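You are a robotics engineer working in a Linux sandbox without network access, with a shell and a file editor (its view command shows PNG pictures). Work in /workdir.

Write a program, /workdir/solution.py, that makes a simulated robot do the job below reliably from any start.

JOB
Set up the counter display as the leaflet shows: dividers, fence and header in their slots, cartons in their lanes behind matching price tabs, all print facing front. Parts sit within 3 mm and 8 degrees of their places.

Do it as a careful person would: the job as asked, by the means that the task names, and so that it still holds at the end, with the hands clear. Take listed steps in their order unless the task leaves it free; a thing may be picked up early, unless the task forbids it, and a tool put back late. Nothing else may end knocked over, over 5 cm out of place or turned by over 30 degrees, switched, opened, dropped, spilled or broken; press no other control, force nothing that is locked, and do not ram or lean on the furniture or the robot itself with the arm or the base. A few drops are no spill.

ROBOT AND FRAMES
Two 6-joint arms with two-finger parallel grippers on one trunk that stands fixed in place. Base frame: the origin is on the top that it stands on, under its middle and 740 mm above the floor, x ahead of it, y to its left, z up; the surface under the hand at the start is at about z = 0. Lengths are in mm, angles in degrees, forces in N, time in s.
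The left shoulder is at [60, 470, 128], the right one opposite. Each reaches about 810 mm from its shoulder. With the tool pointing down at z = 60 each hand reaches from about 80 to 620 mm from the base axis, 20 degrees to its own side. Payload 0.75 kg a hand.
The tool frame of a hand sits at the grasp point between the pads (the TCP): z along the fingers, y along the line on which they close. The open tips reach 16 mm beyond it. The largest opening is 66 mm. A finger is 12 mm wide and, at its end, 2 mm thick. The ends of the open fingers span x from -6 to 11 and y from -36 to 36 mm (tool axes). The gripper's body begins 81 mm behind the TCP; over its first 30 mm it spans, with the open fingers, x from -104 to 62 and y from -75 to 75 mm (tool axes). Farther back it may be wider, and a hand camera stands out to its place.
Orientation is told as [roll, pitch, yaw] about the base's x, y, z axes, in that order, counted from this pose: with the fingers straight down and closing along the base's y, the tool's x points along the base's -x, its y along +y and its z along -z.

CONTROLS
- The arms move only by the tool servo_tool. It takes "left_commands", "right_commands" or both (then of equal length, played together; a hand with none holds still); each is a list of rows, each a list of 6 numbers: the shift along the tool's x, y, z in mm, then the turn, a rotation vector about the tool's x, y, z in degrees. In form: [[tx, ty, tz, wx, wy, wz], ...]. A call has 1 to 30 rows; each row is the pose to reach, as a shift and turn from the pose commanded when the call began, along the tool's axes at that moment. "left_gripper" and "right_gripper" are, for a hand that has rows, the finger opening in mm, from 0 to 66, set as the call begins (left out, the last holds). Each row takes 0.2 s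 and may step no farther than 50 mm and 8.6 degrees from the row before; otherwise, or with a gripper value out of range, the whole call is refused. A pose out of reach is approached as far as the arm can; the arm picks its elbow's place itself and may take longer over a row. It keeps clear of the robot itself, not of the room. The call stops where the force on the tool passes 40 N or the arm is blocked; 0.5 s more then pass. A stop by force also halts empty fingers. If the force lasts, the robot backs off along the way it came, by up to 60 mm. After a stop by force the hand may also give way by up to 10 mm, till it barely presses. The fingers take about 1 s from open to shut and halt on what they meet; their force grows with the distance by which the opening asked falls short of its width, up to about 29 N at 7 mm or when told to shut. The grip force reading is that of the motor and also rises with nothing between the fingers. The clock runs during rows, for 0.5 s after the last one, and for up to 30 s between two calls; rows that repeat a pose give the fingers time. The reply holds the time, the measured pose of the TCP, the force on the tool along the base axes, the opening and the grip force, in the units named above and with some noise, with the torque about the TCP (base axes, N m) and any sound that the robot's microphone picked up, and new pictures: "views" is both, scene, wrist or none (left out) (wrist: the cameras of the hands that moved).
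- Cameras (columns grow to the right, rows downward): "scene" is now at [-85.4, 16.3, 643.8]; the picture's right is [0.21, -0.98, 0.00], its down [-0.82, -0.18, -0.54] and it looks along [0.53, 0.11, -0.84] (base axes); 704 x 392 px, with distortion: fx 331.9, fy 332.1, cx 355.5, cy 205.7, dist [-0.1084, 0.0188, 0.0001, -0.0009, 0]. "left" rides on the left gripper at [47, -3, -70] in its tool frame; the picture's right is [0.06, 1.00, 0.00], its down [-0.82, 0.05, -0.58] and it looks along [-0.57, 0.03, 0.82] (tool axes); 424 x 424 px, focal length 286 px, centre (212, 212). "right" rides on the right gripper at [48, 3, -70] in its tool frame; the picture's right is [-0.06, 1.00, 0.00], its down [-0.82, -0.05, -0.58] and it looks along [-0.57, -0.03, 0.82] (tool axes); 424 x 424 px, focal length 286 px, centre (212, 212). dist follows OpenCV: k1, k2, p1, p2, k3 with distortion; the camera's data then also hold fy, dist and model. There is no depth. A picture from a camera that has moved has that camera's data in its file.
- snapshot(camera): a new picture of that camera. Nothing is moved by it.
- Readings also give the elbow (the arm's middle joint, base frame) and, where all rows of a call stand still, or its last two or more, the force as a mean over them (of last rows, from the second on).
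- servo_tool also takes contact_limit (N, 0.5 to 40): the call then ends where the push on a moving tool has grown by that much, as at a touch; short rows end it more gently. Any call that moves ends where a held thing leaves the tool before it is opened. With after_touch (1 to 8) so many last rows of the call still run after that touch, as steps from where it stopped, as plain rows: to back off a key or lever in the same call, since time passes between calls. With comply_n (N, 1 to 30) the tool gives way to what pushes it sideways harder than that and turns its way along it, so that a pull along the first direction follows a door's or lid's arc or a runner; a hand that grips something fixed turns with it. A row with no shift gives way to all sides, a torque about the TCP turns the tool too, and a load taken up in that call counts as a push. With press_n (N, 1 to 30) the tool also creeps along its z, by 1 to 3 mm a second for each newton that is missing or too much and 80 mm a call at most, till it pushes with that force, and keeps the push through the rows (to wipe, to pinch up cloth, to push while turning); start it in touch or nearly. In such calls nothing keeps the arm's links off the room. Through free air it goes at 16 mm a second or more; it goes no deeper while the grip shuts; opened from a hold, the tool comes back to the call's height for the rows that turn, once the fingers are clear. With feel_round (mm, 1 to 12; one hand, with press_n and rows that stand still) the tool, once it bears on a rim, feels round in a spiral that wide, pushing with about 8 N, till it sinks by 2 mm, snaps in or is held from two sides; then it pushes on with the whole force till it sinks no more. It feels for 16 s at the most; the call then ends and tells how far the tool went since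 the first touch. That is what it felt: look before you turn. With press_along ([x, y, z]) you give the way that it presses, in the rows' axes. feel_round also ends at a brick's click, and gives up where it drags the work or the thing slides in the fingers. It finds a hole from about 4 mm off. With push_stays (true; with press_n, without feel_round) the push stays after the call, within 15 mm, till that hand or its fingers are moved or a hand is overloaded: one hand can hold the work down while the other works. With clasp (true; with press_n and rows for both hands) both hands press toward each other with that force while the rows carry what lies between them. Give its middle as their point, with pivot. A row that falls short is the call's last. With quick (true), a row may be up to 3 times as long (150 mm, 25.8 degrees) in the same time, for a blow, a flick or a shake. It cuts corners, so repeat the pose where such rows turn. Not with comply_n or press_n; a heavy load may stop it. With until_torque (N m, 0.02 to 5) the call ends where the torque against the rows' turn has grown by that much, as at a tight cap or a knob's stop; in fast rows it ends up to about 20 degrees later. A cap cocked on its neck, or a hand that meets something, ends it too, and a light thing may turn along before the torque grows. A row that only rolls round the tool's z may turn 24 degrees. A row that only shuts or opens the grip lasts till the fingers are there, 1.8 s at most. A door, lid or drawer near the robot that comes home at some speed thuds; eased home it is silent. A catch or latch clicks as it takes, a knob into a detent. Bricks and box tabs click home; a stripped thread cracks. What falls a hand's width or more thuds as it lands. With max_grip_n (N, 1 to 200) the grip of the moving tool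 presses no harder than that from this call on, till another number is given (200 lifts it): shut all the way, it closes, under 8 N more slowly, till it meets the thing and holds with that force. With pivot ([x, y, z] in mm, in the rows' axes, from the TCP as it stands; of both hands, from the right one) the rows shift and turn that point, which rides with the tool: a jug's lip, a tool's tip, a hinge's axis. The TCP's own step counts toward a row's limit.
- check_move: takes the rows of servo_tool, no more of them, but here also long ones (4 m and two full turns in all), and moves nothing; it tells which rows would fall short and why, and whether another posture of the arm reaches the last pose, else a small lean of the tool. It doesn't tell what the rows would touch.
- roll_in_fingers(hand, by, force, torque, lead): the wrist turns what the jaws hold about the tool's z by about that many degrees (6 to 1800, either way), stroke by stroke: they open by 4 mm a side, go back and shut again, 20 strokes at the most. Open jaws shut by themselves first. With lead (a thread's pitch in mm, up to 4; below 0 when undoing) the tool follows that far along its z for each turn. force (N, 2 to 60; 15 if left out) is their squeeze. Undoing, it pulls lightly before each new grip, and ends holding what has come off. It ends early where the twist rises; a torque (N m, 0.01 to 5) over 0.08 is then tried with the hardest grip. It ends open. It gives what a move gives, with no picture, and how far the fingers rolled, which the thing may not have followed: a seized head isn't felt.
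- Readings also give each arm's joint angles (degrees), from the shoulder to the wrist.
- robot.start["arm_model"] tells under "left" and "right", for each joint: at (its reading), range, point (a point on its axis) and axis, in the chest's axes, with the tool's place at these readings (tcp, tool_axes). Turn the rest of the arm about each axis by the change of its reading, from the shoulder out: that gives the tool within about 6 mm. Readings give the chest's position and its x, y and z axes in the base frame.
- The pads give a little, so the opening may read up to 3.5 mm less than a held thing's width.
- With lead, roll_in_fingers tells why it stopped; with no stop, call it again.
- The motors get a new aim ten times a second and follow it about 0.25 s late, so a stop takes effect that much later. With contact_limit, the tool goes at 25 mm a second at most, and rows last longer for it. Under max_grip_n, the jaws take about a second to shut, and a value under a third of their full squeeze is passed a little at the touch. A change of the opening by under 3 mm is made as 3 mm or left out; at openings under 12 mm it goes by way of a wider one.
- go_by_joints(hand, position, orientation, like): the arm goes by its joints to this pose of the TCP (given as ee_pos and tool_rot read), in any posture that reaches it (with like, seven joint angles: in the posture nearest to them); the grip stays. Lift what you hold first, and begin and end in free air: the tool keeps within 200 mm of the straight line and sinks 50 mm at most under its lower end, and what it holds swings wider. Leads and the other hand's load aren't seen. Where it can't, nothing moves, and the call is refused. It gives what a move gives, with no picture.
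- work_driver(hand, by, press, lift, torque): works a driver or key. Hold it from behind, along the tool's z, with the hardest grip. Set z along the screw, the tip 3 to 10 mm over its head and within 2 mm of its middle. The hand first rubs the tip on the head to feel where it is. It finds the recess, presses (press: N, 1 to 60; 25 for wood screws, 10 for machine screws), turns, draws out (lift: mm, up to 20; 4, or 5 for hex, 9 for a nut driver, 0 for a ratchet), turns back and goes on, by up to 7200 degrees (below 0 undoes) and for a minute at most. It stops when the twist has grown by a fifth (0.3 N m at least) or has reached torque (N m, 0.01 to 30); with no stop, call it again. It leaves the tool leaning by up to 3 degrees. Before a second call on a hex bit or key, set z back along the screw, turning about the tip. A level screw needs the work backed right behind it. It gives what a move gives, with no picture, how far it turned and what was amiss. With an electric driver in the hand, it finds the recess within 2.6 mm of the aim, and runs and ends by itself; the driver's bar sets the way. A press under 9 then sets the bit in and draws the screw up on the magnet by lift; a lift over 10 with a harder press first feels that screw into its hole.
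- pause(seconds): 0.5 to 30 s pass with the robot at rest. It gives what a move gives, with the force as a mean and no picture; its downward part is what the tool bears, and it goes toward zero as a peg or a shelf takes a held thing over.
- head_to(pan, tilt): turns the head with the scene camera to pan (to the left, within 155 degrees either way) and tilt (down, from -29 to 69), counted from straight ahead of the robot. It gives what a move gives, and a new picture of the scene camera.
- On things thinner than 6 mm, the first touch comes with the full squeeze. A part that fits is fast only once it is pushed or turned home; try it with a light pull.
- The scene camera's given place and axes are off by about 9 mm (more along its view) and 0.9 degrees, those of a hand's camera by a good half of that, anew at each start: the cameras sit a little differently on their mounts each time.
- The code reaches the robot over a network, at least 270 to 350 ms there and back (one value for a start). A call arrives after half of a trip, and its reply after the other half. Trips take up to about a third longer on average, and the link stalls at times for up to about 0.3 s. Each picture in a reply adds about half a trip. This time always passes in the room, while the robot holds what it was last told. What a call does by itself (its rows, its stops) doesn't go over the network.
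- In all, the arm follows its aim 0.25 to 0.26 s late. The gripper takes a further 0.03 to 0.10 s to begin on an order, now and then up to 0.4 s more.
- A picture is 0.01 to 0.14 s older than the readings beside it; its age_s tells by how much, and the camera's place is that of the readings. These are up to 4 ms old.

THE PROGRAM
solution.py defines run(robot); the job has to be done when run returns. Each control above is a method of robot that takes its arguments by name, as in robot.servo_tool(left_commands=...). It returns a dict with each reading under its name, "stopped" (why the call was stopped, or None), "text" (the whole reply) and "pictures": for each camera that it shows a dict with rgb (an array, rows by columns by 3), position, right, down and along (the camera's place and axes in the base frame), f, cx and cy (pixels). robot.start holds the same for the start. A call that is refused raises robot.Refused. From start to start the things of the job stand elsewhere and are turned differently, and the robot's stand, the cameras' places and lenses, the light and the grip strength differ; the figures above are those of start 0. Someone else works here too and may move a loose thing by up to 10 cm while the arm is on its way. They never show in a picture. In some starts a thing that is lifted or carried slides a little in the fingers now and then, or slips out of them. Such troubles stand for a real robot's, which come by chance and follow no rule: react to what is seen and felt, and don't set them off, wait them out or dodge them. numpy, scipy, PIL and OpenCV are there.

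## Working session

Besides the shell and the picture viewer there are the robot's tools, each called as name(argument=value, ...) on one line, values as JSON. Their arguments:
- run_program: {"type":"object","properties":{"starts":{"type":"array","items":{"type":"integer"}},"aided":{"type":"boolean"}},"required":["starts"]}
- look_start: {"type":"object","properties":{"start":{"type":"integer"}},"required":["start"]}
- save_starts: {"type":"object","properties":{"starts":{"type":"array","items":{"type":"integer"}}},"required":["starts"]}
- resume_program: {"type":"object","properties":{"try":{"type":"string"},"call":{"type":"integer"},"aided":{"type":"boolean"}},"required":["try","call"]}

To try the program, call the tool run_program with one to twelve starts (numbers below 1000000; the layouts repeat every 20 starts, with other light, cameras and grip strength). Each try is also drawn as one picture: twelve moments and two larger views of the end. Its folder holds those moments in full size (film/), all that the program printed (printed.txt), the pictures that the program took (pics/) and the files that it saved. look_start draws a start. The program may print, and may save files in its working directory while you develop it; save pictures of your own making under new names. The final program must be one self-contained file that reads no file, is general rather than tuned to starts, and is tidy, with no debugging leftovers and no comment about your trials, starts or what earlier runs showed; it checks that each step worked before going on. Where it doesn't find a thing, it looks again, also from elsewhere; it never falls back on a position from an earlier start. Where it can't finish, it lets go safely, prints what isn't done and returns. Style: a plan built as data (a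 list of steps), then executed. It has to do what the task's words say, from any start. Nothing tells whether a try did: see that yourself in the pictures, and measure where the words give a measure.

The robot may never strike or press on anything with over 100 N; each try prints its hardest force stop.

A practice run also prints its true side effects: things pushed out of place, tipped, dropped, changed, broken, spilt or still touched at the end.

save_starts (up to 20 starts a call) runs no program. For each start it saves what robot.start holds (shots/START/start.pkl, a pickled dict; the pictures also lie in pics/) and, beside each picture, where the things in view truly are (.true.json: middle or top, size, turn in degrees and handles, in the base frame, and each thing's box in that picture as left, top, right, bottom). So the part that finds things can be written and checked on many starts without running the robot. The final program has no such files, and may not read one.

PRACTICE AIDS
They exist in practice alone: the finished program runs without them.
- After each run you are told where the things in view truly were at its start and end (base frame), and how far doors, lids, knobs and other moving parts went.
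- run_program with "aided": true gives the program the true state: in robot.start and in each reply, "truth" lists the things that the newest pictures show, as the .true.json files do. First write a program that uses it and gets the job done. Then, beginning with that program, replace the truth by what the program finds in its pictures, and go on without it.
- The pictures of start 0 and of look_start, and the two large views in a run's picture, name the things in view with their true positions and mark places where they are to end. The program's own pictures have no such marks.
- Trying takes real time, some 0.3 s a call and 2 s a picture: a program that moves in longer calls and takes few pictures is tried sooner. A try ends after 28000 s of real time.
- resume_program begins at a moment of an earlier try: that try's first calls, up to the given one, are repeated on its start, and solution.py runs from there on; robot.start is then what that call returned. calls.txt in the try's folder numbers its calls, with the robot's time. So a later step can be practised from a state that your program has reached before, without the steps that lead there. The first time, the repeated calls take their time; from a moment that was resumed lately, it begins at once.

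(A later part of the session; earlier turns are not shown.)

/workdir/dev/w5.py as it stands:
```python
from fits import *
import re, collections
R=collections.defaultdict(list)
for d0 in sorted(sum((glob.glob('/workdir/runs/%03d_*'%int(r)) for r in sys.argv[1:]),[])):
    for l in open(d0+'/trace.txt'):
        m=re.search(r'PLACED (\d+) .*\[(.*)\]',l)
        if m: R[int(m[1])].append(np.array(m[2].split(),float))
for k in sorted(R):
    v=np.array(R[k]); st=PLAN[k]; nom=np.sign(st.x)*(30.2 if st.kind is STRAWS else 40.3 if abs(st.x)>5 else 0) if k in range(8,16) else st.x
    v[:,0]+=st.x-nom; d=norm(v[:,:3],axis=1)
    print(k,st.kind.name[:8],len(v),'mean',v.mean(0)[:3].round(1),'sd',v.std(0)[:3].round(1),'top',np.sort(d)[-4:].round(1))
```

run_program(starts=[340,400,409,412,413,402,406,407,410,415,417,419])

```text
start 340: the program ran to its end; ended at 1339 s after 642 calls; force stops 0; side effects: none; picture: runs/025_start340/film.png
truly, at the start (base frame, mm): lane divider middle [320.0, -165.0, 30.0], turned 0.0 degrees; lane divider middle [320.0, -220.0, 30.0], turned 0.0 degrees; lane divider middle [320.0, -275.0, 30.0], turned 0.0 degrees; lane divider middle [320.0, -330.0, 30.0], turned 0.0 degrees; front fence middle [195.0, -250.0, 30.0], turned -90.0 degrees; header panel middle [441.0, -280.0, 82.0], turned -90.0 degrees; orange price tab middle [190.0, 345.0, 28.0], turned -90.0 degrees; peg carton middle [262.0, 350.0, 41.0], turned -87.0 degrees; peg carton middle [262.0, 262.0, 41.0], turned -92.0 degrees; peg carton middle [262.0, 174.0, 41.0], turned -89.0 degrees; teal price tab middle [190.0, 260.0, 28.0], turned -90.0 degrees; straw carton middle [422.0, 350.0, 60.0], turned -92.0 degrees; straw carton middle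 [422.0, 262.0, 60.0], turned -89.0 degrees; purple price tab middle [190.0, 175.0, 28.0], turned -90.0 degrees; tea light carton middle [340.0, 350.0, 41.0], turned -89.0 degrees; tea light carton middle [340.0, 262.0, 41.0], turned -87.0 degrees
truly, at the end (base frame, mm): lane divider middle [295.0, 87.0, 36.0], turned 0.0 degrees; lane divider middle [295.0, 28.0, 36.0], turned 0.0 degrees; lane divider middle [295.0, -17.0, 36.0], turned 0.0 degrees; lane divider middle [295.0, -78.0, 36.0], turned 0.0 degrees; front fence middle [214.0, 5.0, 36.0], turned -90.0 degrees; header panel middle [378.0, 5.0, 88.0], turned -90.0 degrees; orange price tab middle [191.0, 57.0, 34.0], turned -90.0 degrees; peg carton middle [294.0, 57.0, 47.0], turned -90.0 degrees; peg carton middle [254.0, 58.0, 47.0], turned -90.0 degrees; peg carton middle [336.0, 58.0, 47.0], turned -90.0 degrees; teal price tab middle [192.0, 4.0, 34.0], turned -90.0 degrees; straw carton middle [265.0, 6.0, 66.0], turned -91.0 degrees; straw carton middle [325.0, 5.0, 66.0], turned -90.0 degrees; purple price tab middle [192.0, -48.0, 34.0], turned -90.0 degrees; tea light carton middle [294.0, -48.0, 47.0], turned -90.0 degrees; tea light carton middle [254.0, -47.0, 47.0], turned -90.0 degrees
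cpu 132 real 1803

start 400: the program ran to its end; ended at 1487 s after 679 calls; force stops 0; side effects: none; picture: runs/025_start400/film.png
truly, at the start (base frame, mm): lane divider middle [320.0, -165.0, 30.0], turned 0.0 degrees; lane divider middle [320.0, -220.0, 30.0], turned 0.0 degrees; lane divider middle [320.0, -275.0, 30.0], turned 0.0 degrees; lane divider middle [320.0, -330.0, 30.0], turned 0.0 degrees; front fence middle [195.0, -250.0, 30.0], turned -90.0 degrees; header panel middle [441.0, -280.0, 82.0], turned -90.0 degrees; orange price tab middle [190.0, 345.0, 28.0], turned -90.0 degrees; peg carton middle [262.0, 350.0, 41.0], turned -87.0 degrees; peg carton middle [262.0, 262.0, 41.0], turned -92.0 degrees; peg carton middle [262.0, 174.0, 41.0], turned -89.0 degrees; teal price tab middle [190.0, 260.0, 28.0], turned -90.0 degrees; straw carton middle [422.0, 350.0, 60.0], turned -92.0 degrees; straw carton middle [422.0, 262.0, 60.0], turned -89.0 degrees; purple price tab middle [190.0, 175.0, 28.0], turned -90.0 degrees; tea light carton middle [340.0, 350.0, 41.0], turned -89.0 degrees; tea light carton middle [340.0, 262.0, 41.0], turned -87.0 degrees
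truly, at the end (base frame, mm): lane divider middle [294.0, 87.0, 36.0], turned 0.0 degrees; lane divider middle [294.0, 27.0, 36.0], turned 0.0 degrees; lane divider middle [294.0, -18.0, 36.0], turned 0.0 degrees; lane divider middle [293.0, -78.0, 36.0], turned 0.0 degrees; front fence middle [213.0, 6.0, 36.0], turned -90.0 degrees; header panel middle [377.0, 5.0, 88.0], turned -90.0 degrees; orange price tab middle [191.0, 58.0, 34.0], turned -90.0 degrees; peg carton middle [294.0, 57.0, 47.0], turned -90.0 degrees; peg carton middle [335.0, 56.0, 47.0], turned -90.0 degrees; peg carton middle [252.0, 57.0, 47.0], turned -90.0 degrees; teal price tab middle [190.0, 5.0, 34.0], turned -90.0 degrees; straw carton middle [263.0, 5.0, 66.0], turned -90.0 degrees; straw carton middle [324.0, 5.0, 66.0], turned -90.0 degrees; purple price tab middle [190.0, -47.0, 34.0], turned -90.0 degrees; tea light carton middle [293.0, -48.0, 47.0], turned -90.0 degrees; tea light carton middle [252.0, -48.0, 47.0], turned -90.0 degrees
cpu 145 real 1972

start 409: the program ran to its end; ended at 1481 s after 658 calls; force stops 0; side effects: none; picture: runs/025_start409/film.png
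truly, at the start (base frame, mm): lane divider middle [320.0, -165.0, 30.0], turned 0.0 degrees; lane divider middle [320.0, -220.0, 30.0], turned 0.0 degrees; lane divider middle [320.0, -275.0, 30.0], turned 0.0 degrees; lane divider middle [320.0, -330.0, 30.0], turned 0.0 degrees; front fence middle [195.0, -250.0, 30.0], turned -90.0 degrees; header panel middle [441.0, -280.0, 82.0], turned -90.0 degrees; orange price tab middle [190.0, 345.0, 28.0], turned -90.0 degrees; peg carton middle [262.0, 350.0, 41.0], turned -87.0 degrees; peg carton middle [262.0, 262.0, 41.0], turned -92.0 degrees; peg carton middle [262.0, 174.0, 41.0], turned -89.0 degrees; teal price tab middle [190.0, 260.0, 28.0], turned -90.0 degrees; straw carton middle [422.0, 350.0, 60.0], turned -92.0 degrees; straw carton middle [422.0, 262.0, 60.0], turned -89.0 degrees; purple price tab middle [190.0, 175.0, 28.0], turned -90.0 degrees; tea light carton middle [340.0, 350.0, 41.0], turned -89.0 degrees; tea light carton middle [345.0, 254.0, 41.0], turned -73.0 degrees
truly, at the end (base frame, mm): lane divider middle [295.0, 88.0, 36.0], turned 0.0 degrees; lane divider middle [296.0, 28.0, 36.0], turned 0.0 degrees; lane divider middle [296.0, -18.0, 36.0], turned 0.0 degrees; lane divider middle [295.0, -77.0, 36.0], turned 0.0 degrees; front fence middle [214.0, 6.0, 36.0], turned -90.0 degrees; header panel middle [376.0, 6.0, 88.0], turned -90.0 degrees; orange price tab middle [192.0, 58.0, 34.0], turned -90.0 degrees; peg carton middle [295.0, 58.0, 47.0], turned -90.0 degrees; peg carton middle [254.0, 58.0, 47.0], turned -90.0 degrees; peg carton middle [336.0, 58.0, 47.0], turned -90.0 degrees; teal price tab middle [192.0, 5.0, 34.0], turned -90.0 degrees; straw carton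 middle [264.0, 6.0, 66.0], turned -90.0 degrees; straw carton middle [326.0, 6.0, 66.0], turned -90.0 degrees; purple price tab middle [191.0, -47.0, 34.0], turned -90.0 degrees; tea light carton middle [296.0, -48.0, 47.0], turned -90.0 degrees; tea light carton middle [254.0, -48.0, 47.0], turned -90.0 degrees
the straw carton has shifted in the fingers; trying again
cpu 145 real 1933

start 412: the program ran to its end; ended at 1848 s after 838 calls; force stops 0; side effects: none; picture: runs/025_start412/film.png
truly, at the start (base frame, mm): lane divider middle [370.0, -265.0, 30.0], turned 0.0 degrees; lane divider middle [370.0, -320.0, 30.0], turned 0.0 degrees; lane divider middle [370.0, -375.0, 30.0], turned 0.0 degrees; lane divider middle [370.0, -430.0, 30.0], turned 0.0 degrees; front fence middle [245.0, -350.0, 30.0], turned -90.0 degrees; header panel middle [494.0, -380.0, 82.0], turned -90.0 degrees; orange price tab middle [240.0, 245.0, 28.0], turned -90.0 degrees; peg carton middle [318.0, 259.0, 41.0], turned 95.0 degrees; peg carton middle [307.0, 176.0, 41.0], turned 10.0 degrees; peg carton middle [312.0, 74.0, 41.0], turned -89.0 degrees; teal price tab middle [240.0, 160.0, 28.0], turned -90.0 degrees; straw carton middle [472.0, 250.0, 60.0], turned -92.0 degrees; straw carton middle [472.0, 162.0, 60.0], turned -89.0 degrees; purple price tab middle [240.0, 75.0, 28.0], turned -90.0 degrees; tea light carton middle [390.0, 250.0, 41.0], turned -89.0 degrees; tea light carton middle [390.0, 162.0, 41.0], turned -87.0 degrees
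truly, at the end (base frame, mm): lane divider middle [345.0, -12.0, 36.0], turned 0.0 degrees; lane divider middle [345.0, -72.0, 36.0], turned 0.0 degrees; lane divider middle [345.0, -117.0, 36.0], turned 0.0 degrees; lane divider middle [345.0, -177.0, 36.0], turned 0.0 degrees; front fence middle [264.0, -94.0, 36.0], turned -90.0 degrees; header panel middle [426.0, -95.0, 88.0], turned -90.0 degrees; orange price tab middle [241.0, -42.0, 34.0], turned -90.0 degrees; peg carton middle [345.0, -41.0, 47.0], turned -90.0 degrees; peg carton middle [304.0, -41.0, 47.0], turned -90.0 degrees; peg carton middle [385.0, -41.0, 47.0], turned -90.0 degrees; teal price tab middle [242.0, -94.0, 34.0], turned -90.0 degrees; straw carton middle [314.0, -93.0, 66.0], turned -90.0 degrees; straw carton middle [376.0, -94.0, 66.0], turned -90.0 degrees; purple price tab middle [242.0, -147.0, 34.0], turned -90.0 degrees; tea light carton middle [345.0, -147.0, 47.0], turned -90.0 degrees; tea light carton middle [304.0, -147.0, 47.0], turned -90.0 degrees
the tea light carton is not where it was; trying again
the right hand met something on its way down; trying again
the right hand met something on its way down; trying again
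the header is off its place; trying again
cpu 186 real 2329

start 413: the program ran to its end; ended at 1666 s after 761 calls; force stops 0; side effects: none; picture: runs/025_start413/film.png
truly, at the start (base frame, mm): lane divider middle [370.0, -165.0, 30.0], turned 0.0 degrees; lane divider middle [370.0, -220.0, 30.0], turned 0.0 degrees; lane divider middle [370.0, -275.0, 30.0], turned 0.0 degrees; lane divider middle [370.0, -330.0, 30.0], turned 0.0 degrees; front fence middle [245.0, -250.0, 30.0], turned -90.0 degrees; header panel middle [493.0, -280.0, 82.0], turned -90.0 degrees; orange price tab middle [240.0, 345.0, 28.0], turned -90.0 degrees; peg carton middle [312.0, 350.0, 41.0], turned -87.0 degrees; peg carton middle [312.0, 262.0, 41.0], turned -92.0 degrees; peg carton middle [312.0, 174.0, 41.0], turned -89.0 degrees; teal price tab middle [240.0, 260.0, 28.0], turned -90.0 degrees; straw carton middle [472.0, 350.0, 60.0], turned -92.0 degrees; straw carton middle [472.0, 262.0, 60.0], turned -89.0 degrees; purple price tab middle [240.0, 175.0, 28.0], turned -90.0 degrees; tea light carton middle [382.0, 365.0, 41.0], turned 93.0 degrees; tea light carton middle [390.0, 262.0, 41.0], turned -87.0 degrees
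truly, at the end (base frame, mm): lane divider middle [346.0, 88.0, 36.0], turned 0.0 degrees; lane divider middle [346.0, 28.0, 36.0], turned 0.0 degrees; lane divider middle [345.0, -18.0, 36.0], turned 0.0 degrees; lane divider middle [345.0, -78.0, 36.0], turned 0.0 degrees; front fence middle [265.0, 5.0, 36.0], turned -90.0 degrees; header panel middle [428.0, 5.0, 88.0], turned -90.0 degrees; orange price tab middle [242.0, 57.0, 34.0], turned -90.0 degrees; peg carton middle [344.0, 59.0, 47.0], turned -90.0 degrees; peg carton middle [304.0, 58.0, 47.0], turned -90.0 degrees; peg carton middle [386.0, 57.0, 47.0], turned -90.0 degrees; teal price tab middle [242.0, 5.0, 34.0], turned -90.0 degrees; straw carton middle [316.0, 5.0, 66.0], turned -90.0 degrees; straw carton middle [377.0, 4.0, 66.0], turned -90.0 degrees; purple price tab middle [242.0, -48.0, 34.0], turned -90.0 degrees; tea light carton middle [344.0, -48.0, 47.0], turned -90.0 degrees; tea light carton middle [304.0, -48.0, 47.0], turned -90.0 degrees
the straw carton has shifted in the fingers; trying again
cpu 164 real 2225

start 402: the program ran to its end; ended at 1536 s after 699 calls; force stops 0; side effects: none; picture: runs/025_start402/film.png
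truly, at the start (base frame, mm): lane divider middle [370.0, -215.0, 30.0], turned 0.0 degrees; lane divider middle [370.0, -270.0, 30.0], turned 0.0 degrees; lane divider middle [370.0, -325.0, 30.0], turned 0.0 degrees; lane divider middle [370.0, -380.0, 30.0], turned 0.0 degrees; front fence middle [245.0, -300.0, 30.0], turned -90.0 degrees; header panel middle [491.0, -330.0, 82.0], turned -90.0 degrees; orange price tab middle [240.0, 295.0, 28.0], turned -90.0 degrees; peg carton middle [312.0, 300.0, 41.0], turned -87.0 degrees; peg carton middle [312.0, 212.0, 41.0], turned -92.0 degrees; peg carton middle [312.0, 124.0, 41.0], turned -89.0 degrees; teal price tab middle [240.0, 210.0, 28.0], turned -90.0 degrees; straw carton middle [472.0, 300.0, 60.0], turned -92.0 degrees; straw carton middle [472.0, 212.0, 60.0], turned -89.0 degrees; purple price tab middle [240.0, 125.0, 28.0], turned -90.0 degrees; tea light carton middle [390.0, 300.0, 41.0], turned -89.0 degrees; tea light carton middle [390.0, 212.0, 41.0], turned -87.0 degrees
truly, at the end (base frame, mm): lane divider middle [345.0, 38.0, 36.0], turned 0.0 degrees; lane divider middle [345.0, -22.0, 36.0], turned 0.0 degrees; lane divider middle [345.0, -68.0, 36.0], turned 0.0 degrees; lane divider middle [345.0, -128.0, 36.0], turned 0.0 degrees; front fence middle [264.0, -45.0, 36.0], turned -90.0 degrees; header panel middle [428.0, -45.0, 88.0], turned -90.0 degrees; orange price tab middle [242.0, 7.0, 34.0], turned -90.0 degrees; peg carton middle [345.0, 9.0, 47.0], turned -90.0 degrees; peg carton middle [304.0, 9.0, 47.0], turned -90.0 degrees; peg carton middle [386.0, 9.0, 47.0], turned -90.0 degrees; teal price tab middle [242.0, -45.0, 34.0], turned -90.0 degrees; straw carton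 middle [315.0, -44.0, 66.0], turned -90.0 degrees; straw carton middle [376.0, -46.0, 66.0], turned -90.0 degrees; purple price tab middle [242.0, -98.0, 34.0], turned -90.0 degrees; tea light carton middle [345.0, -97.0, 47.0], turned -90.0 degrees; tea light carton middle [304.0, -97.0, 47.0], turned -90.0 degrees
cpu 145 real 2005

start 406: the program ran to its end; ended at 1441 s after 693 calls; force stops 0; side effects: none; picture: runs/025_start406/film.png
truly, at the start (base frame, mm): lane divider middle [370.0, -215.0, 30.0], turned 0.0 degrees; lane divider middle [370.0, -270.0, 30.0], turned 0.0 degrees; lane divider middle [370.0, -325.0, 30.0], turned 0.0 degrees; lane divider middle [370.0, -380.0, 30.0], turned 0.0 degrees; front fence middle [245.0, -300.0, 30.0], turned -90.0 degrees; header panel middle [491.0, -330.0, 82.0], turned -90.0 degrees; orange price tab middle [240.0, 295.0, 28.0], turned -90.0 degrees; peg carton middle [312.0, 300.0, 41.0], turned -87.0 degrees; peg carton middle [312.0, 212.0, 41.0], turned -92.0 degrees; peg carton middle [312.0, 124.0, 41.0], turned -89.0 degrees; teal price tab middle [240.0, 210.0, 28.0], turned -90.0 degrees; straw carton middle [472.0, 300.0, 60.0], turned -92.0 degrees; straw carton middle [472.0, 212.0, 60.0], turned -89.0 degrees; purple price tab middle [240.0, 125.0, 28.0], turned -90.0 degrees; tea light carton middle [390.0, 300.0, 41.0], turned -89.0 degrees; tea light carton middle [390.0, 212.0, 41.0], turned -87.0 degrees
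truly, at the end (base frame, mm): lane divider middle [344.0, 37.0, 36.0], turned 0.0 degrees; lane divider middle [343.0, -23.0, 36.0], turned 0.0 degrees; lane divider middle [344.0, -68.0, 36.0], turned 0.0 degrees; lane divider middle [343.0, -128.0, 36.0], turned 0.0 degrees; front fence middle [263.0, -45.0, 36.0], turned -90.0 degrees; header panel middle [426.0, -45.0, 88.0], turned -90.0 degrees; orange price tab middle [240.0, 7.0, 34.0], turned -90.0 degrees; peg carton middle [343.0, 7.0, 47.0], turned -90.0 degrees; peg carton middle [303.0, 7.0, 47.0], turned -90.0 degrees; peg carton middle [385.0, 7.0, 47.0], turned -90.0 degrees; teal price tab middle [241.0, -46.0, 34.0], turned -90.0 degrees; straw carton middle [313.0, -46.0, 66.0], turned -90.0 degrees; straw carton middle [374.0, -46.0, 66.0], turned -90.0 degrees; purple price tab middle [240.0, -97.0, 34.0], turned -90.0 degrees; tea light carton middle [342.0, -98.0, 47.0], turned -90.0 degrees; tea light carton middle [302.0, -97.0, 47.0], turned -90.0 degrees
cpu 157 real 1977

start 407: the program ran to its end; ended at 1406 s after 675 calls; force stops 0; side effects: none; picture: runs/025_start407/film.png
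truly, at the start (base frame, mm): lane divider middle [370.0, -215.0, 30.0], turned 0.0 degrees; lane divider middle [370.0, -270.0, 30.0], turned 0.0 degrees; lane divider middle [370.0, -325.0, 30.0], turned 0.0 degrees; lane divider middle [370.0, -380.0, 30.0], turned 0.0 degrees; front fence middle [245.0, -300.0, 30.0], turned -90.0 degrees; header panel middle [491.0, -330.0, 82.0], turned -90.0 degrees; orange price tab middle [240.0, 295.0, 28.0], turned -90.0 degrees; peg carton middle [312.0, 300.0, 41.0], turned -87.0 degrees; peg carton middle [312.0, 212.0, 41.0], turned -92.0 degrees; peg carton middle [312.0, 124.0, 41.0], turned -89.0 degrees; teal price tab middle [240.0, 210.0, 28.0], turned -90.0 degrees; straw carton middle [472.0, 300.0, 60.0], turned -92.0 degrees; straw carton middle [472.0, 212.0, 60.0], turned -89.0 degrees; purple price tab middle [240.0, 125.0, 28.0], turned -90.0 degrees; tea light carton middle [390.0, 300.0, 41.0], turned -89.0 degrees; tea light carton middle [390.0, 212.0, 41.0], turned -87.0 degrees
truly, at the end (base frame, mm): lane divider middle [343.0, 37.0, 36.0], turned 0.0 degrees; lane divider middle [342.0, -23.0, 36.0], turned 0.0 degrees; lane divider middle [342.0, -68.0, 36.0], turned -1.0 degrees; front fence middle [261.0, -45.0, 36.0], turned -90.0 degrees; header panel middle [425.0, -46.0, 88.0], turned -90.0 degrees; orange price tab middle [239.0, 7.0, 34.0], turned -90.0 degrees; peg carton middle [342.0, 8.0, 47.0], turned -90.0 degrees; peg carton middle [301.0, 8.0, 47.0], turned -90.0 degrees; peg carton middle [383.0, 6.0, 47.0], turned -91.0 degrees; teal price tab middle [239.0, -45.0, 34.0], turned -90.0 degrees; straw carton middle [313.0, -44.0, 66.0], turned -90.0 degrees; straw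 carton middle [373.0, -47.0, 66.0], turned -90.0 degrees; purple price tab middle [239.0, -98.0, 34.0], turned -90.0 degrees; tea light carton middle [342.0, -98.0, 47.0], turned -90.0 degrees; tea light carton middle [301.0, -98.0, 47.0], turned -90.0 degrees; tea light carton middle [382.0, -99.0, 47.0], turned -90.0 degrees
cpu 142 real 1848

start 410: the program ran to its end; ended at 1467 s after 678 calls; force stops 0; side effects: none; picture: runs/025_start410/film.png
truly, at the start (base frame, mm): lane divider middle [370.0, -215.0, 30.0], turned 0.0 degrees; lane divider middle [370.0, -270.0, 30.0], turned 0.0 degrees; lane divider middle [370.0, -325.0, 30.0], turned 0.0 degrees; lane divider middle [370.0, -380.0, 30.0], turned 0.0 degrees; front fence middle [245.0, -300.0, 30.0], turned -90.0 degrees; header panel middle [491.0, -330.0, 82.0], turned -90.0 degrees; orange price tab middle [240.0, 295.0, 28.0], turned -90.0 degrees; peg carton middle [312.0, 300.0, 41.0], turned -87.0 degrees; peg carton middle [312.0, 212.0, 41.0], turned -92.0 degrees; peg carton middle [312.0, 124.0, 41.0], turned -89.0 degrees; teal price tab middle [240.0, 210.0, 28.0], turned -90.0 degrees; straw carton middle [472.0, 300.0, 60.0], turned -92.0 degrees; straw carton middle [472.0, 212.0, 60.0], turned -89.0 degrees; purple price tab middle [240.0, 125.0, 28.0], turned -90.0 degrees; tea light carton middle [390.0, 300.0, 41.0], turned -89.0 degrees; tea light carton middle [390.0, 212.0, 41.0], turned -87.0 degrees
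truly, at the end (base frame, mm): lane divider middle [344.0, 37.0, 36.0], turned 0.0 degrees; lane divider middle [344.0, -22.0, 36.0], turned 0.0 degrees; lane divider middle [344.0, -68.0, 36.0], turned 0.0 degrees; lane divider middle [344.0, -128.0, 36.0], turned 0.0 degrees; front fence middle [262.0, -45.0, 36.0], turned -90.0 degrees; header panel middle [425.0, -45.0, 88.0], turned -90.0 degrees; orange price tab middle [241.0, 8.0, 34.0], turned -90.0 degrees; peg carton middle [345.0, 8.0, 47.0], turned -90.0 degrees; peg carton middle [302.0, 8.0, 47.0], turned -90.0 degrees; peg carton middle [384.0, 8.0, 47.0], turned -90.0 degrees; teal price tab middle [240.0, -45.0, 34.0], turned -90.0 degrees; straw carton middle [312.0, -45.0, 66.0], turned -91.0 degrees; straw carton middle [374.0, -45.0, 66.0], turned -90.0 degrees; purple price tab middle [240.0, -97.0, 34.0], turned -90.0 degrees; tea light carton middle [344.0, -97.0, 47.0], turned -90.0 degrees; tea light carton middle [303.0, -97.0, 47.0], turned -90.0 degrees
cpu 151 real 1906

start 415: the program ran to its end; ended at 1584 s after 724 calls; force stops 0; side effects: none; picture: runs/025_start415/film.png
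truly, at the start (base frame, mm): lane divider middle [370.0, -215.0, 30.0], turned 0.0 degrees; lane divider middle [370.0, -270.0, 30.0], turned 0.0 degrees; lane divider middle [370.0, -325.0, 30.0], turned 0.0 degrees; lane divider middle [370.0, -380.0, 30.0], turned 0.0 degrees; front fence middle [245.0, -300.0, 30.0], turned -90.0 degrees; header panel middle [491.0, -330.0, 82.0], turned -90.0 degrees; orange price tab middle [240.0, 295.0, 28.0], turned -90.0 degrees; peg carton middle [312.0, 300.0, 41.0], turned -87.0 degrees; peg carton middle [312.0, 212.0, 41.0], turned -92.0 degrees; peg carton middle [312.0, 124.0, 41.0], turned -89.0 degrees; teal price tab middle [240.0, 210.0, 28.0], turned -90.0 degrees; straw carton middle [472.0, 300.0, 60.0], turned -92.0 degrees; straw carton middle [472.0, 212.0, 60.0], turned -89.0 degrees; purple price tab middle [240.0, 125.0, 28.0], turned -90.0 degrees; tea light carton middle [390.0, 300.0, 41.0], turned -89.0 degrees; tea light carton middle [390.0, 212.0, 41.0], turned -87.0 degrees
truly, at the end (base frame, mm): lane divider middle [344.0, 37.0, 36.0], turned 0.0 degrees; lane divider middle [344.0, -23.0, 36.0], turned 0.0 degrees; lane divider middle [344.0, -68.0, 36.0], turned 0.0 degrees; lane divider middle [344.0, -128.0, 36.0], turned 0.0 degrees; front fence middle [263.0, -45.0, 36.0], turned -90.0 degrees; header panel middle [426.0, -46.0, 88.0], turned -90.0 degrees; orange price tab middle [240.0, 7.0, 34.0], turned -90.0 degrees; peg carton middle [342.0, 8.0, 47.0], turned -90.0 degrees; peg carton middle [302.0, 9.0, 47.0], turned -90.0 degrees; peg carton middle [384.0, 7.0, 47.0], turned -90.0 degrees; teal price tab middle [240.0, -45.0, 34.0], turned -90.0 degrees; straw carton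 middle [314.0, -45.0, 66.0], turned -90.0 degrees; straw carton middle [374.0, -45.0, 66.0], turned -90.0 degrees; purple price tab middle [240.0, -98.0, 34.0], turned -90.0 degrees; tea light carton middle [343.0, -97.0, 47.0], turned -90.0 degrees; tea light carton middle [302.0, -98.0, 47.0], turned -90.0 degrees
the teal tab could not be made out in its place; trying again
the peg carton slipped out of the fingers; trying again
cpu 160 real 2009

start 417: the program ran to its end; ended at 1701 s after 763 calls; force stops 0; side effects: none; picture: runs/025_start417/film.png
truly, at the start (base frame, mm): lane divider middle [370.0, -165.0, 30.0], turned 0.0 degrees; lane divider middle [370.0, -220.0, 30.0], turned 0.0 degrees; lane divider middle [370.0, -275.0, 30.0], turned 0.0 degrees; lane divider middle [370.0, -330.0, 30.0], turned 0.0 degrees; front fence middle [245.0, -250.0, 30.0], turned -90.0 degrees; header panel middle [491.0, -280.0, 82.0], turned -90.0 degrees; orange price tab middle [240.0, 345.0, 28.0], turned -90.0 degrees; peg carton middle [312.0, 350.0, 41.0], turned -87.0 degrees; peg carton middle [312.0, 262.0, 41.0], turned -92.0 degrees; peg carton middle [312.0, 174.0, 41.0], turned -89.0 degrees; teal price tab middle [240.0, 260.0, 28.0], turned -90.0 degrees; straw carton middle [472.0, 350.0, 60.0], turned -92.0 degrees; straw carton middle [472.0, 262.0, 60.0], turned -89.0 degrees; purple price tab middle [240.0, 175.0, 28.0], turned -90.0 degrees; tea light carton middle [390.0, 350.0, 41.0], turned -89.0 degrees; tea light carton middle [390.0, 262.0, 41.0], turned -87.0 degrees
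truly, at the end (base frame, mm): lane divider middle [344.0, 86.0, 36.0], turned 0.0 degrees; lane divider middle [343.0, 27.0, 36.0], turned 0.0 degrees; lane divider middle [343.0, -18.0, 36.0], turned 0.0 degrees; lane divider middle [343.0, -79.0, 36.0], turned 0.0 degrees; front fence middle [262.0, 5.0, 36.0], turned -90.0 degrees; header panel middle [426.0, 4.0, 88.0], turned -90.0 degrees; orange price tab middle [240.0, 56.0, 34.0], turned -91.0 degrees; peg carton middle [344.0, 57.0, 47.0], turned -90.0 degrees; peg carton middle [302.0, 57.0, 47.0], turned -90.0 degrees; peg carton middle [384.0, 57.0, 47.0], turned -90.0 degrees; teal price tab middle [240.0, 4.0, 34.0], turned -90.0 degrees; straw carton middle [312.0, 5.0, 66.0], turned -90.0 degrees; straw carton middle [373.0, 3.0, 66.0], turned -90.0 degrees; purple price tab middle [240.0, -49.0, 34.0], turned -90.0 degrees; tea light carton middle [342.0, -49.0, 47.0], turned -90.0 degrees; tea light carton middle [302.0, -49.0, 47.0], turned -90.0 degrees
the peg carton slipped out of the fingers; trying again
the straw carton slipped out of the fingers; trying again
the straw carton is off its place; trying again
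cpu 154 real 2099

start 419: the program ran to its end; ended at 1864 s after 825 calls; force stops 0; side effects: none; picture: runs/025_start419/film.png
truly, at the start (base frame, mm): lane divider middle [370.0, -215.0, 30.0], turned 0.0 degrees; lane divider middle [370.0, -270.0, 30.0], turned 0.0 degrees; lane divider middle [370.0, -325.0, 30.0], turned 0.0 degrees; lane divider middle [370.0, -380.0, 30.0], turned 0.0 degrees; front fence middle [245.0, -300.0, 30.0], turned -90.0 degrees; header panel middle [491.0, -330.0, 82.0], turned -90.0 degrees; orange price tab middle [240.0, 295.0, 28.0], turned -90.0 degrees; peg carton middle [312.0, 300.0, 41.0], turned -87.0 degrees; peg carton middle [312.0, 212.0, 41.0], turned -92.0 degrees; peg carton middle [312.0, 124.0, 41.0], turned -89.0 degrees; teal price tab middle [240.0, 210.0, 28.0], turned -90.0 degrees; straw carton middle [472.0, 300.0, 60.0], turned -92.0 degrees; straw carton middle [472.0, 212.0, 60.0], turned -89.0 degrees; purple price tab middle [240.0, 125.0, 28.0], turned -90.0 degrees; tea light carton middle [390.0, 300.0, 41.0], turned -89.0 degrees; tea light carton middle [390.0, 212.0, 41.0], turned -87.0 degrees
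truly, at the end (base frame, mm): lane divider middle [345.0, 38.0, 36.0], turned 0.0 degrees; lane divider middle [346.0, -22.0, 36.0], turned 0.0 degrees; lane divider middle [345.0, -67.0, 36.0], turned 0.0 degrees; front fence middle [265.0, -44.0, 36.0], turned -90.0 degrees; header panel middle [428.0, -44.0, 88.0], turned -90.0 degrees; orange price tab middle [242.0, 8.0, 34.0], turned -90.0 degrees; peg carton middle [345.0, 8.0, 47.0], turned -90.0 degrees; peg carton middle [386.0, 8.0, 47.0], turned -90.0 degrees; peg carton middle [304.0, 9.0, 47.0], turned -90.0 degrees; teal price tab middle [242.0, -45.0, 34.0], turned -90.0 degrees; straw carton middle [314.0, -44.0, 66.0], turned -90.0 degrees; straw carton middle [377.0, -46.0, 66.0], turned -90.0 degrees; purple price tab middle [242.0, -98.0, 34.0], turned -89.0 degrees; tea light carton middle [346.0, -97.0, 47.0], turned -90.0 degrees; tea light carton middle [305.0, -97.0, 47.0], turned -90.0 degrees; tea light carton middle [386.0, -97.0, 47.0], turned -90.0 degrees
the tea light carton is not where it was; trying again
the left hand met something on its way down; trying again
cpu 186 real 2353
```

```bash
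cd /workdir/dev; python w5.py 25 2>&1 | tail -20; for s in 412 419 409 413 415 417; do echo == $s; ./tr 25.$s 150 | grep -B4 -A1 "SETBACK" | cut -c1-150; done
```

```text
0 divider 12 mean [ 0.   0.1 -0.1] sd [0.6 0.3 0.3] top [0.7 1.  1.1 1.4]
1 divider 12 mean [ 0.4  0.1 -0.1] sd [0.3 0.3 0.3] top [0.7 0.8 1.  1.2]
2 divider 12 mean [-0.2  0.1 -0. ] sd [1.  0.4 0.2] top [1.5 1.5 1.9 1.9]
3 divider 12 mean [0.4 0.3 0.7] sd [0.7 0.4 0.4] top [1.3 1.6 1.6 1.9]
4 fence 12 mean [ 0.5  1.4 -0.4] sd [0.4 1.  0.6] top [2.  2.7 2.9 4. ]
5 purple t 12 mean [0.2 0.1 0.4] sd [0.4 0.3 0.5] top [0.7 0.9 1.  2.3]
6 teal tab 12 mean [0.  0.  0.4] sd [0.6 0.3 0.2] top [0.9 1.  1.2 1.4]
7 orange t 12 mean [-0.3  0.1  0.6] sd [0.7 0.3 0.3] top [1.4 1.4 1.5 1.6]
8 tea ligh 12 mean [ 0.5 -0.   0. ] sd [0.3 0.7 0. ] top [1.1 1.1 1.3 1.3]
9 tea ligh 12 mean [-0.5  0.2  0. ] sd [0.6 0.4 0. ] top [1.1 1.1 1.3 1.5]
10 tea ligh 12 mean [-0.1  0.4  0. ] sd [0.7 0.5 0. ] top [1.2 1.2 1.2 1.3]
11 peg cart 12 mean [ 0.3 -0.3  0. ] sd [0.4 0.7 0. ] top [1.1 1.2 1.2 1.3]
12 peg cart 12 mean [-0.6 -0.1  0. ] sd [0.4 0.8 0. ] top [1.3 1.5 1.6 1.8]
13 peg cart 12 mean [-0.2 -0.1  0. ] sd [0.7 0.9 0. ] top [1.5 1.5 1.7 2.2]
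14 straw ca 12 mean [ 0.2 -0.2  0. ] sd [0.6 0.9 0. ] top [1.1 1.5 1.8 2.1]
15 straw ca 12 mean [0.2 0.5 0. ] sd [1.  0.9 0. ] top [1.7 1.9 2.  2.3]
16 header 12 mean [0.7 0.3 0.6] sd [0.8 0.7 0.8] top [1.4 1.8 2.6 2.9]
== 412
[401 894s] #247 body tray_in tray 0.8 264 moved [-0.3 0.2 0. 0. -0. 0.0] at [353.8 -107.7 17.6 0. -0. -0.2]
[401 894s] LEG tea light carton ('right', 'final', 12, 'yaw -0 tilt -0') cpu 101
[403 901s] #248 body locate tea light carton 0.0 0 moved [4.0 0.3 0. -0. 0.0 0.0] at [-181.1 107.4 11.3 -0.1 0.1 0.0]
[403 901s] FORGET tea light carton [169.4 -0.2 29.] lose
[403 901s] SETBACK the tea light carton is not where it was
[406 910s] #249 body tray_in tray 0.8 262 moved [-0.2 0.2 0. 0. -0. 0.0] at [353.8 -107.7 17.6 0. -0. -0.1]
--
[727 1585s] print side 1.0
[727 1585s] LEG header ('right', 'final', 6, 'yaw 90 tilt -20') cpu 163
[729 1592s] #381 body locate header 0.5 218 moved [3.9 -13.5 -0.0 -0.0 -0.9 0.4] at [148.0 -286.1 63.9 -0.4 0.7 -0.5]
[731 1595s] #382 body locate header 0.1 28 moved [0.3 -0. 0. -0.0 0.0 0.3] at [148.4 -286.1 63.9 -0.4 0.7 -0.1]
[734 1602s] SETBACK the right hand met something on its way down
[736 1605s] glide left [2.7 -1.1 -0.6 -0. 0.0 0.1] F [-0.5 1.2 -2.3]
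--
[742 1618s] #383 body tray_in tray 0.7 179 moved [-0.2 0.4 -0. -0. -0. 0.1] at [353.9 -107.6 17.6 -0. -0. -0.1]
[742 1618s] LEG header ('right', 'final', 6, 'yaw 90 tilt -20') cpu 165
[744 1626s] #384 body locate header 0.6 250 moved [-0.4 -11.1 -0.4 1.6 0.9 0.9] at [147.4 -297.2 63.5 1.2 1.6 0.3]
[746 1629s] #385 body locate header 0.3 53 moved [-0.1 0. -0. 0. -0.0 -0.1] at [147.3 -297.2 63.5 1.2 1.6 0.2]
[749 1636s] SETBACK the right hand met something on its way down
[751 1639s] glide right [0.6 -0.4 -3.8 -0.0 -0.0 -0.1] F [-0.2 -0.2 -1.6]
--
[799 1752s] #412 body fit_thin header 0.9 309 moved [4.7 -6.2 -2.0 0.1 -1.7 -0.2] at [87.0 -6.2 67.9 0.1 -1.7 -0.2]
[800 1752s] #413 cam face_on 0.7 123 [0.4 -0.3 0. 0. 0. -0.0]
[800 1752s] #414 body face_on header 0.5 67 moved [-0. 5.4 -0. -0. -0. -0.] at [87.1 -0.7 67.9 0.1 -1.7 -0.2]
[800 1752s] #415 body check header 0.7 97 moved [-0. -0. -0. 0. -0. 0.] at [87.1 -0.7 67.9 0.1 -1.7 -0.2]
[800 1752s] SETBACK the header is off its place
[803 1762s] glide right [-0.8 -0.3 -2.4 -0.1 -0.0 -0.0] F [-3.8 -3.9 -2.9]
== 419
[417 918s] #247 body tray_in tray 0.7 166 moved [-0.4 0.0 0. 0. -0. 0.0] at [335.9 -35.8 17.6 0. -0. 0.0]
[417 918s] LEG tea light carton ('right', 'final', 10, 'yaw -0 tilt -0') cpu 101
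[419 925s] #248 body locate tea light carton 0.0 0 moved [-4.1 0.1 -0. 0. -0.0 -2.0] at [-180.5 36.9 11.4 0.0 -0.0 -2.2]
[419 925s] FORGET tea light carton [159.9 0.7 29.] lose
[419 925s] SETBACK the tea light carton is not where it was
[422 934s] #249 body tray_in tray 0.7 170 moved [-0.4 0.0 0. 0. -0. 0.] at [336.0 -35.8 17.6 0. -0. 0.0]
--
[478 1069s] settle left [-0.3 -0.4 0.3 -0.1 -0.2 0.2]
[479 1072s] glide left [1.6 0.9 -1.5 -0.1 -0.0 0.1] F [0.8 -1. 7.6]
[480 1072s] #272 cam sight 0.7 525 [-0. 0.0 -0.1 0.0 0.0 0.0]
[480 1072s] #273 body measure peg carton P0.9 moved [0.2 -1.3 -3.3 -2.5 -0.5 1.2] at [35.6 52.4 59.9 -2.1 0.6 -1.7]
[483 1079s] SETBACK the left hand met something on its way down
[484 1082s] REPLY {'stopped': 'stopped in row 5 (left hand): the held thing left the tool; the commanded pose is now the measured one', 'stopped in ro
[484 1082s] SETBACK the peg carton slipped out of the fingers
[486 1085s] glide left [0.6 -1. 3.4 -0.7 -0.3 0.0] F [-2.9 4.3 -2.3]
== 409
[549 1214s] settle left [-0.1 0.5 -1.3 0.2 -0.1 0.1]
[551 1228s] feel left [1.0 1.2 2.9 -0.1 0.0 0.0] F [-0.6 1.6 3.8]
[552 1228s] #308 cam sight 0.5 245 [-0.3 -0.2 -0.4 -0.1 0.0 -0.0]
[552 1228s] #309 body measure straw carton P-0.4 moved [-12.1 -0.4 9.7 0.0 -26.6 -0.1] at [-3.5 -0.4 72.5 -0.2 -26.4 2.3]
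[552 1228s] SETBACK the straw carton has shifted in the fingers
[555 1236s] #310 cam sight 0.7 75 [0.3 -0.0 -0.4 -0.0 0.0 0.0]
[555 1236s] #311 body measure straw carton P-0.5 moved [-12.1 -0.2 10.1 0.1 -25.3 -1.1] at [1.2 158.9 62.6 -0.6 -25.1 3.1]
[555 1236s] SETBACK the straw carton has shifted in the fingers
[557 1241s] glide left [0.3 0.0 1.3 -0.5 -0.0 -0.0] F [-1.1 -0.1 5.]
== 413
[581 1260s] settle left [-0.2 -0.3 0.7 -0.1 -0. -0.0]
[583 1273s] feel left [1.3 -0.1 -1.8 0.1 -0.1 0.0] F [1.9 -3. 0.9]
[584 1273s] #342 cam sight 0.8 31 [0.0 -0.0 -0.2 -0.0 0. 0.0]
[584 1273s] #343 body measure straw carton P-0.5 moved [-10.1 0.8 9.7 1.0 -7.0 -2.9] at [43.9 -0.2 68.5 -1.8 -7.0 2.6]
[584 1273s] SETBACK the straw carton has shifted in the fingers
[587 1281s] #344 cam sight 0.7 112 [0.4 0.2 0.0 0.0 0.0 -0.2]
[587 1281s] #345 body measure straw carton P-0.5 moved [-10.4 0.8 10.0 1.7 -7.2 -2.5] at [46.1 164.0 65.0 -2.6 -7.2 2.3]
[587 1281s] SETBACK the straw carton has shifted in the fingers
[589 1286s] glide left [0.3 -0.2 1.0 -0.2 -0.2 0.1] F [-1.3 -0.1 3.]
== 415
[260 598s] #170 cam sight 0.6 224 [0.1 0.2 -0.0 0.1 -0.0 -0.1]
[260 598s] #171 body fit_thin teal tab 0.3 39 moved [0.8 0.0 0.6 0.2 0.8 -0.2] at [-102.4 0.0 16.6 0.2 0.8 -0.2]
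[260 598s] #172 body fit_thin teal tab 0.3 42 moved [0.8 0.3 0.8 0.7 1.1 -0.0] at [-102.4 0.3 16.8 0.7 1.1 -0.0]
[260 598s] #173 body check teal tab 0.5 17 moved [0. 0. 0. 0. 0. -0.] at [-102.4 0.0 16.6 0.2 0.8 -0.2]
[260 598s] SETBACK the teal tab could not be made out in its place
[262 604s] glide left [1.0 -0.5 -4.5 0.3 0.0 0.2] F [0.8 -1. -1.1]
--
[542 1200s] #292 body locate peg carton 0.9 198 moved [0.1 -0.4 -0.0 -0.0 0.1 -0.0] at [-32.5 345.7 24.6 0.2 -0.1 3.0]
[547 1208s] settle left [-0.5 -0.3 0.8 -0.2 -0.1 0.2]
[549 1212s] #293 body locate peg carton P0.9 moved [0.4 0.1 -1.8 0. -0.0 -0.2] at [-31.5 344.2 24.7 -0.1 -0.3 3.0]
[550 1215s] REPLY {'stopped': 'stopped in row 8 (left hand): the held thing left the tool; the commanded pose is now the measured one', 'stopped in ro
[550 1215s] SETBACK the peg carton slipped out of the fingers
[552 1218s] glide left [1.7 -1.6 5.2 -0.4 -0.6 0.2] F [1.9 -0.8 -1.5]
== 417
[429 989s] #249 body locate peg carton P0.9 moved [1.4 0.0 2.1 -0.0 -0.0 -0.1] at [-33.0 170.5 23.6 0.5 -0.0 1.0]
[430 992s] glide left [-0.8 -0.6 -0.2 0.0 0.2 -0.4] F [0.6 -1.3 -1.5]
[430 992s] PICKED peg carton left 54.1 False
[431 994s] REPLY {'stopped': 'stopped in row 1 (left hand): the held thing left the tool; the commanded pose is now the measured one', 'stopped in row
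[431 994s] SETBACK the peg carton slipped out of the fingers
[433 997s] glide left [-0.5 -1.0 6.4 -0.9 -0.4 -0.2] F [0. -0.6 -2.6]
--
[594 1333s] #314 body locate straw carton P0.9 moved [1.4 0.2 0.1 -0.0 -0.0 0.0] at [129.0 345.6 42.2 0.0 -0.5 -2.0]
[595 1336s] glide left [-1.0 -0. -3.0 0.0 0.3 0.1] F [0.5 -0.3 -3.]
[595 1336s] PICKED straw carton left 38.4 False
[596 1339s] REPLY {'stopped': 'stopped in row 7 (left hand): the held thing left the tool; the commanded pose is now the measured one', 'stopped in ro
[596 1339s] SETBACK the straw carton slipped out of the fingers
[598 1342s] glide left [-0.3 2.4 -1.2 0.5 -0.0 0.4] F [-2. 0.9 -2.3]
--
[654 1465s] #334 body measure straw carton P0.9 moved [0.2 0.1 -0.0 0.4 -1.1 -0.3] at [-28.6 -2.6 50.2 -1.1 -1.3 0.2]
[656 1471s] glide left [-0.0 -1.2 -0.7 -0.2 0.1 -0.0] F [0. -0.4 -1.9]
[657 1471s] #335 cam sight 0.0 0 [0. 0. 0. -0. 0. 0.]
[657 1471s] #336 body check straw carton P0.9 moved [0.7 -2.5 -1.5 -0.2 -0.0 0.1] at [-29.1 -2.5 45.9 -0.2 -0.0 0.1]
[657 1471s] SETBACK the straw carton is off its place
[659 1475s] glide left [-0.7 -0.4 -2.0 -0.2 0.0 -0.1] F [0.6 -0.2 -3.4]
```

View /workdir/runs/025_start412/film.png

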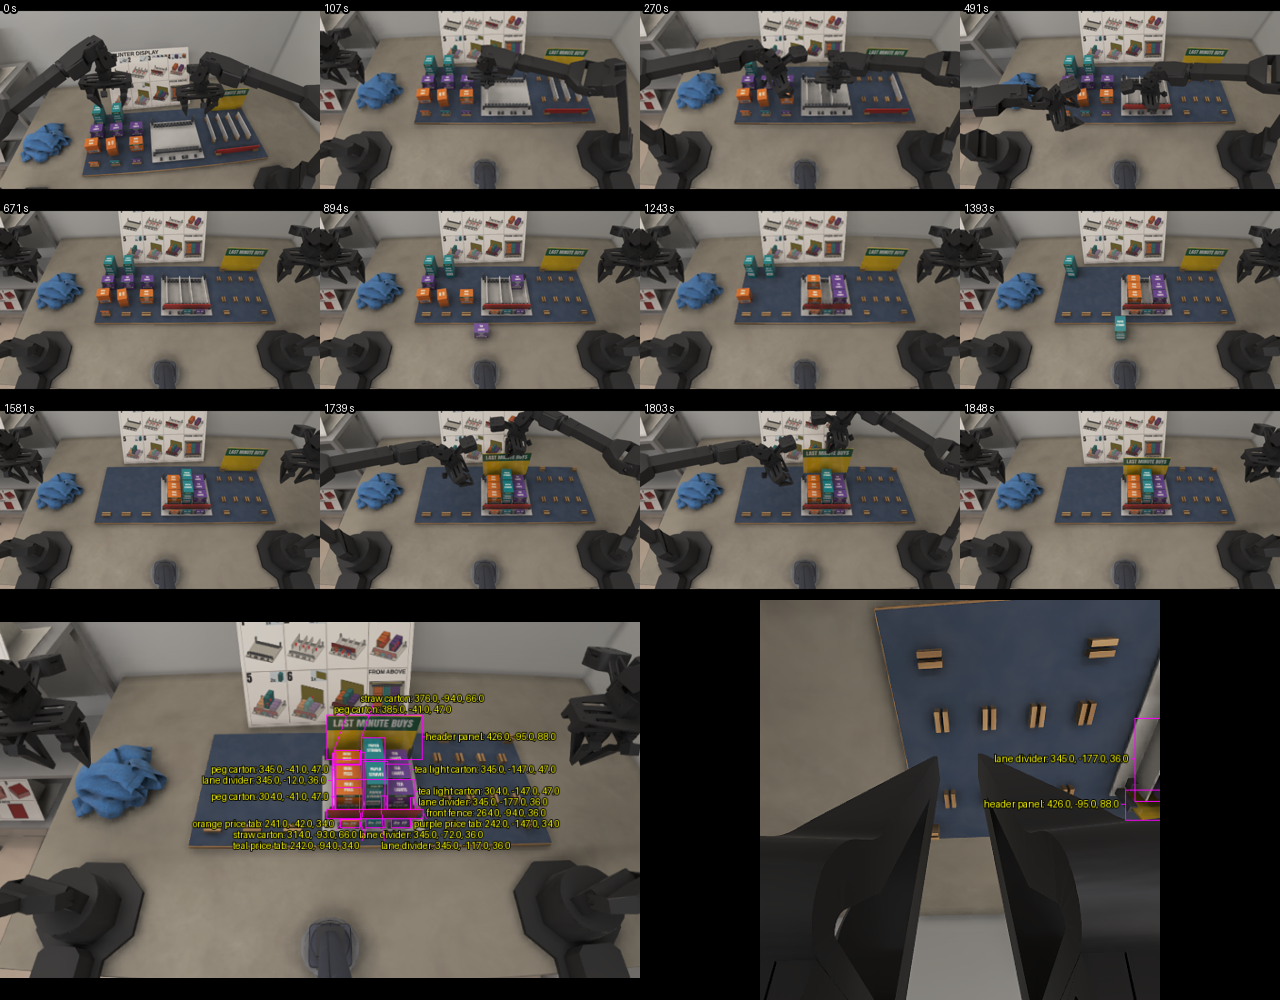

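```bash
cd /workdir/dev; ./tr 25.409 140 | awk -F'[][ ]' '$2>=538 && $2<=553' | grep -v "cam sight"; echo; ./tr 25.413 140 | awk -F'[][ ]' '$2>=570 && $2<=585' | grep -v "cam sight"; echo; ./tr 25.419 140 | awk -F'[][ ]' '$2>=468 && $2<=520' | grep -v "cam sight" | head -30; python hit.py 25.412:381,382,384,385
```

```text
[538 1195s] settle left [-0.5 0.0 -0.3 0.0 0.1 0.1]
[539 1198s] glide left [-0.3 -0.3 0.2 -0.0 0.1 0.2] F [2.8 -5.7 1.1]
[540 1198s] #303 body measure straw carton P1.0 moved [0.0 0.0 -0.0 -0.0 0.0 -0.0] at [-36.9 -0.0 135.4 -0. 0.1 0.2]
[544 1206s] settle left [-0.1 0.0 0.3 0. 0.0 -0.0]
[545 1209s] glide left [-0.7 -2.6 3.2 -0.8 -0.2 -0.3] F [0.4 -4. 7.8]
[546 1209s] #305 body measure straw carton P0.9 moved [-0.1 -1.2 -1.4 -4.1 -0.2 -0.0] at [-34.8 -1.3 81.0 3.2 -0.4 -0.2]
[547 1212s] glide left [-0.1 0.4 -2.5 0.1 -0.0 0.0] F [1. -1.1 -2.5]
[548 1212s] #307 body measure straw carton P0.9 moved [-0. 0.1 -0.0 -0.6 -0.0 -0.0] at [-34.7 -0.3 87.8 4.0 -0.3 -0.1]
[549 1214s] settle left [-0.1 0.5 -1.3 0.2 -0.1 0.1]
[551 1228s] feel left [1.0 1.2 2.9 -0.1 0.0 0.0] F [-0.6 1.6 3.8]
[552 1228s] #309 body measure straw carton P-0.4 moved [-12.1 -0.4 9.7 0.0 -26.6 -0.1] at [-3.5 -0.4 72.5 -0.2 -26.4 2.3]
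[552 1228s] SETBACK the straw carton has shifted in the fingers

[570 1243s] settle left [0.2 -0.5 -0.3 -0.2 -0.2 0.0]
[571 1246s] glide left [0.0 0.4 -0. -0.0 0.0 0.3] F [3.4 -6.6 0.4]
[572 1246s] #337 body measure straw carton P0.9 moved [0. 0. 0. 0.0 0.0 0.0] at [24.8 0.4 97.9 -0.0 0.0 0.3]
[574 1250s] settle left [-0.0 0.7 0.3 0.0 -0. 0.1]
[575 1253s] glide left [-0.6 -2.4 5.8 -0.2 -0.3 -0.3] F [0.1 -2.2 5.5]
[576 1253s] #339 body measure straw carton P0.9 moved [-0.1 -0.4 -0.5 -1.7 0.2 0.2] at [24.4 -1.8 82.3 1.5 -0.2 -0.0]
[577 1255s] glide left [0.4 -0.0 -0.7 0. 0.0 0.1] F [-0.9 2.2 -1.9]
[578 1255s] #341 body measure straw carton P0.9 moved [-0.0 -0.0 -0.1 -0.3 -0.0 0.0] at [24.2 -1.4 89.0 1.8 -0.1 0.1]
[581 1260s] settle left [-0.2 -0.3 0.7 -0.1 -0. -0.0]
[583 1273s] feel left [1.3 -0.1 -1.8 0.1 -0.1 0.0] F [1.9 -3. 0.9]
[584 1273s] #343 body measure straw carton P-0.5 moved [-10.1 0.8 9.7 1.0 -7.0 -2.9] at [43.9 -0.2 68.5 -1.8 -7.0 2.6]
[584 1273s] SETBACK the straw carton has shifted in the fingers

[469 1052s] #268 body locate peg carton 1.0 127 moved [0.4 -0.1 0.0 -0.0 0.0 0.0] at [-32.6 168.6 23.6 -0.0 -0.0 1.0]
[471 1056s] settle left [0.2 -0.3 -0.1 0.0 0.1 -0.0]
[473 1059s] #269 body locate peg carton P0.9 moved [0.3 -0.8 0.5 0. 0. 0.3] at [-32.9 167.5 22.8 -0.0 -0.2 1.2]
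[474 1062s] glide left [0.7 0.4 -1.5 0.0 -0.1 0.3] F [1.3 -0.2 -2.7]
[474 1062s] PICKED peg carton left 53.3 False
[477 1067s] #271 body measure peg carton P0.9 moved [-4.1 0.0 11.3 0.0 0.3 -0.1] at [35.5 51.5 63.9 -0. -0.5 0.3]
[478 1069s] settle left [-0.3 -0.4 0.3 -0.1 -0.2 0.2]
[479 1072s] glide left [1.6 0.9 -1.5 -0.1 -0.0 0.1] F [0.8 -1. 7.6]
[480 1072s] #273 body measure peg carton P0.9 moved [0.2 -1.3 -3.3 -2.5 -0.5 1.2] at [35.6 52.4 59.9 -2.1 0.6 -1.7]
[483 1079s] SETBACK the left hand met something on its way down
[484 1082s] REPLY {'stopped': 'stopped in row 5 (left hand): the held thing left the tool; the commanded pose is now the measured one', 'sto
[484 1082s] SETBACK the peg carton slipped out of the fingers
[486 1085s] glide left [0.6 -1. 3.4 -0.7 -0.3 0.0] F [-2.9 4.3 -2.3]
[490 1098s] #274 body tray_in tray 0.6 130 moved [-0.3 -0.0 0. 0. -0. 0.0] at [336.0 -35.9 17.6 0. -0. 0.1]
[508 1168s] #275 fallen peg carton 0.8 6 [370.5 22.2 66.5] [[0.95, 0.2, 0.2], [-0.0, -0.74, 0.6], [0.3, -0.64, -0.7]]
[508 1168s] faces [[0.95, 0.2, 0.2], [0.0, 0.74, -0.6], [-0.3, 0.64, 0.7]]
[508 1168s] INSPECTED peg carton [370.5 22.2 66.5] [[0.95, 0.2, 0.2], [0.0, 0.74, -0.6], [-0.3, 0.64, 0.7]]
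[508 1168s] RIGHT peg carton left 9 [150. 0. 29.] [0. 0. 1.] tool z [0.1 -0.6 -0.7]
[511 1183s] #276 body locate peg carton 0.9 124 moved [0.4 0.3 -0.4 -0.0 0.1 0.0] at [34.8 58.1 48.4 -42.0 -16.8 6.2]
[516 1190s] settle left [0.2 -0.8 1.0 -0. -0.0 -0.0]
[518 1194s] #277 body locate peg carton P0.9 moved [0.6 0.5 -0.7 0. -0. 0.2] at [35.2 57.5 48.4 -42.3 -16.6 6.4]
[519 1197s] glide left [-2.3 1.1 -4.3 0.0 0.2 -0.0] F [0.8 -0.4 -2.5]
[519 1197s] PICKED peg carton left 52.9 False
```

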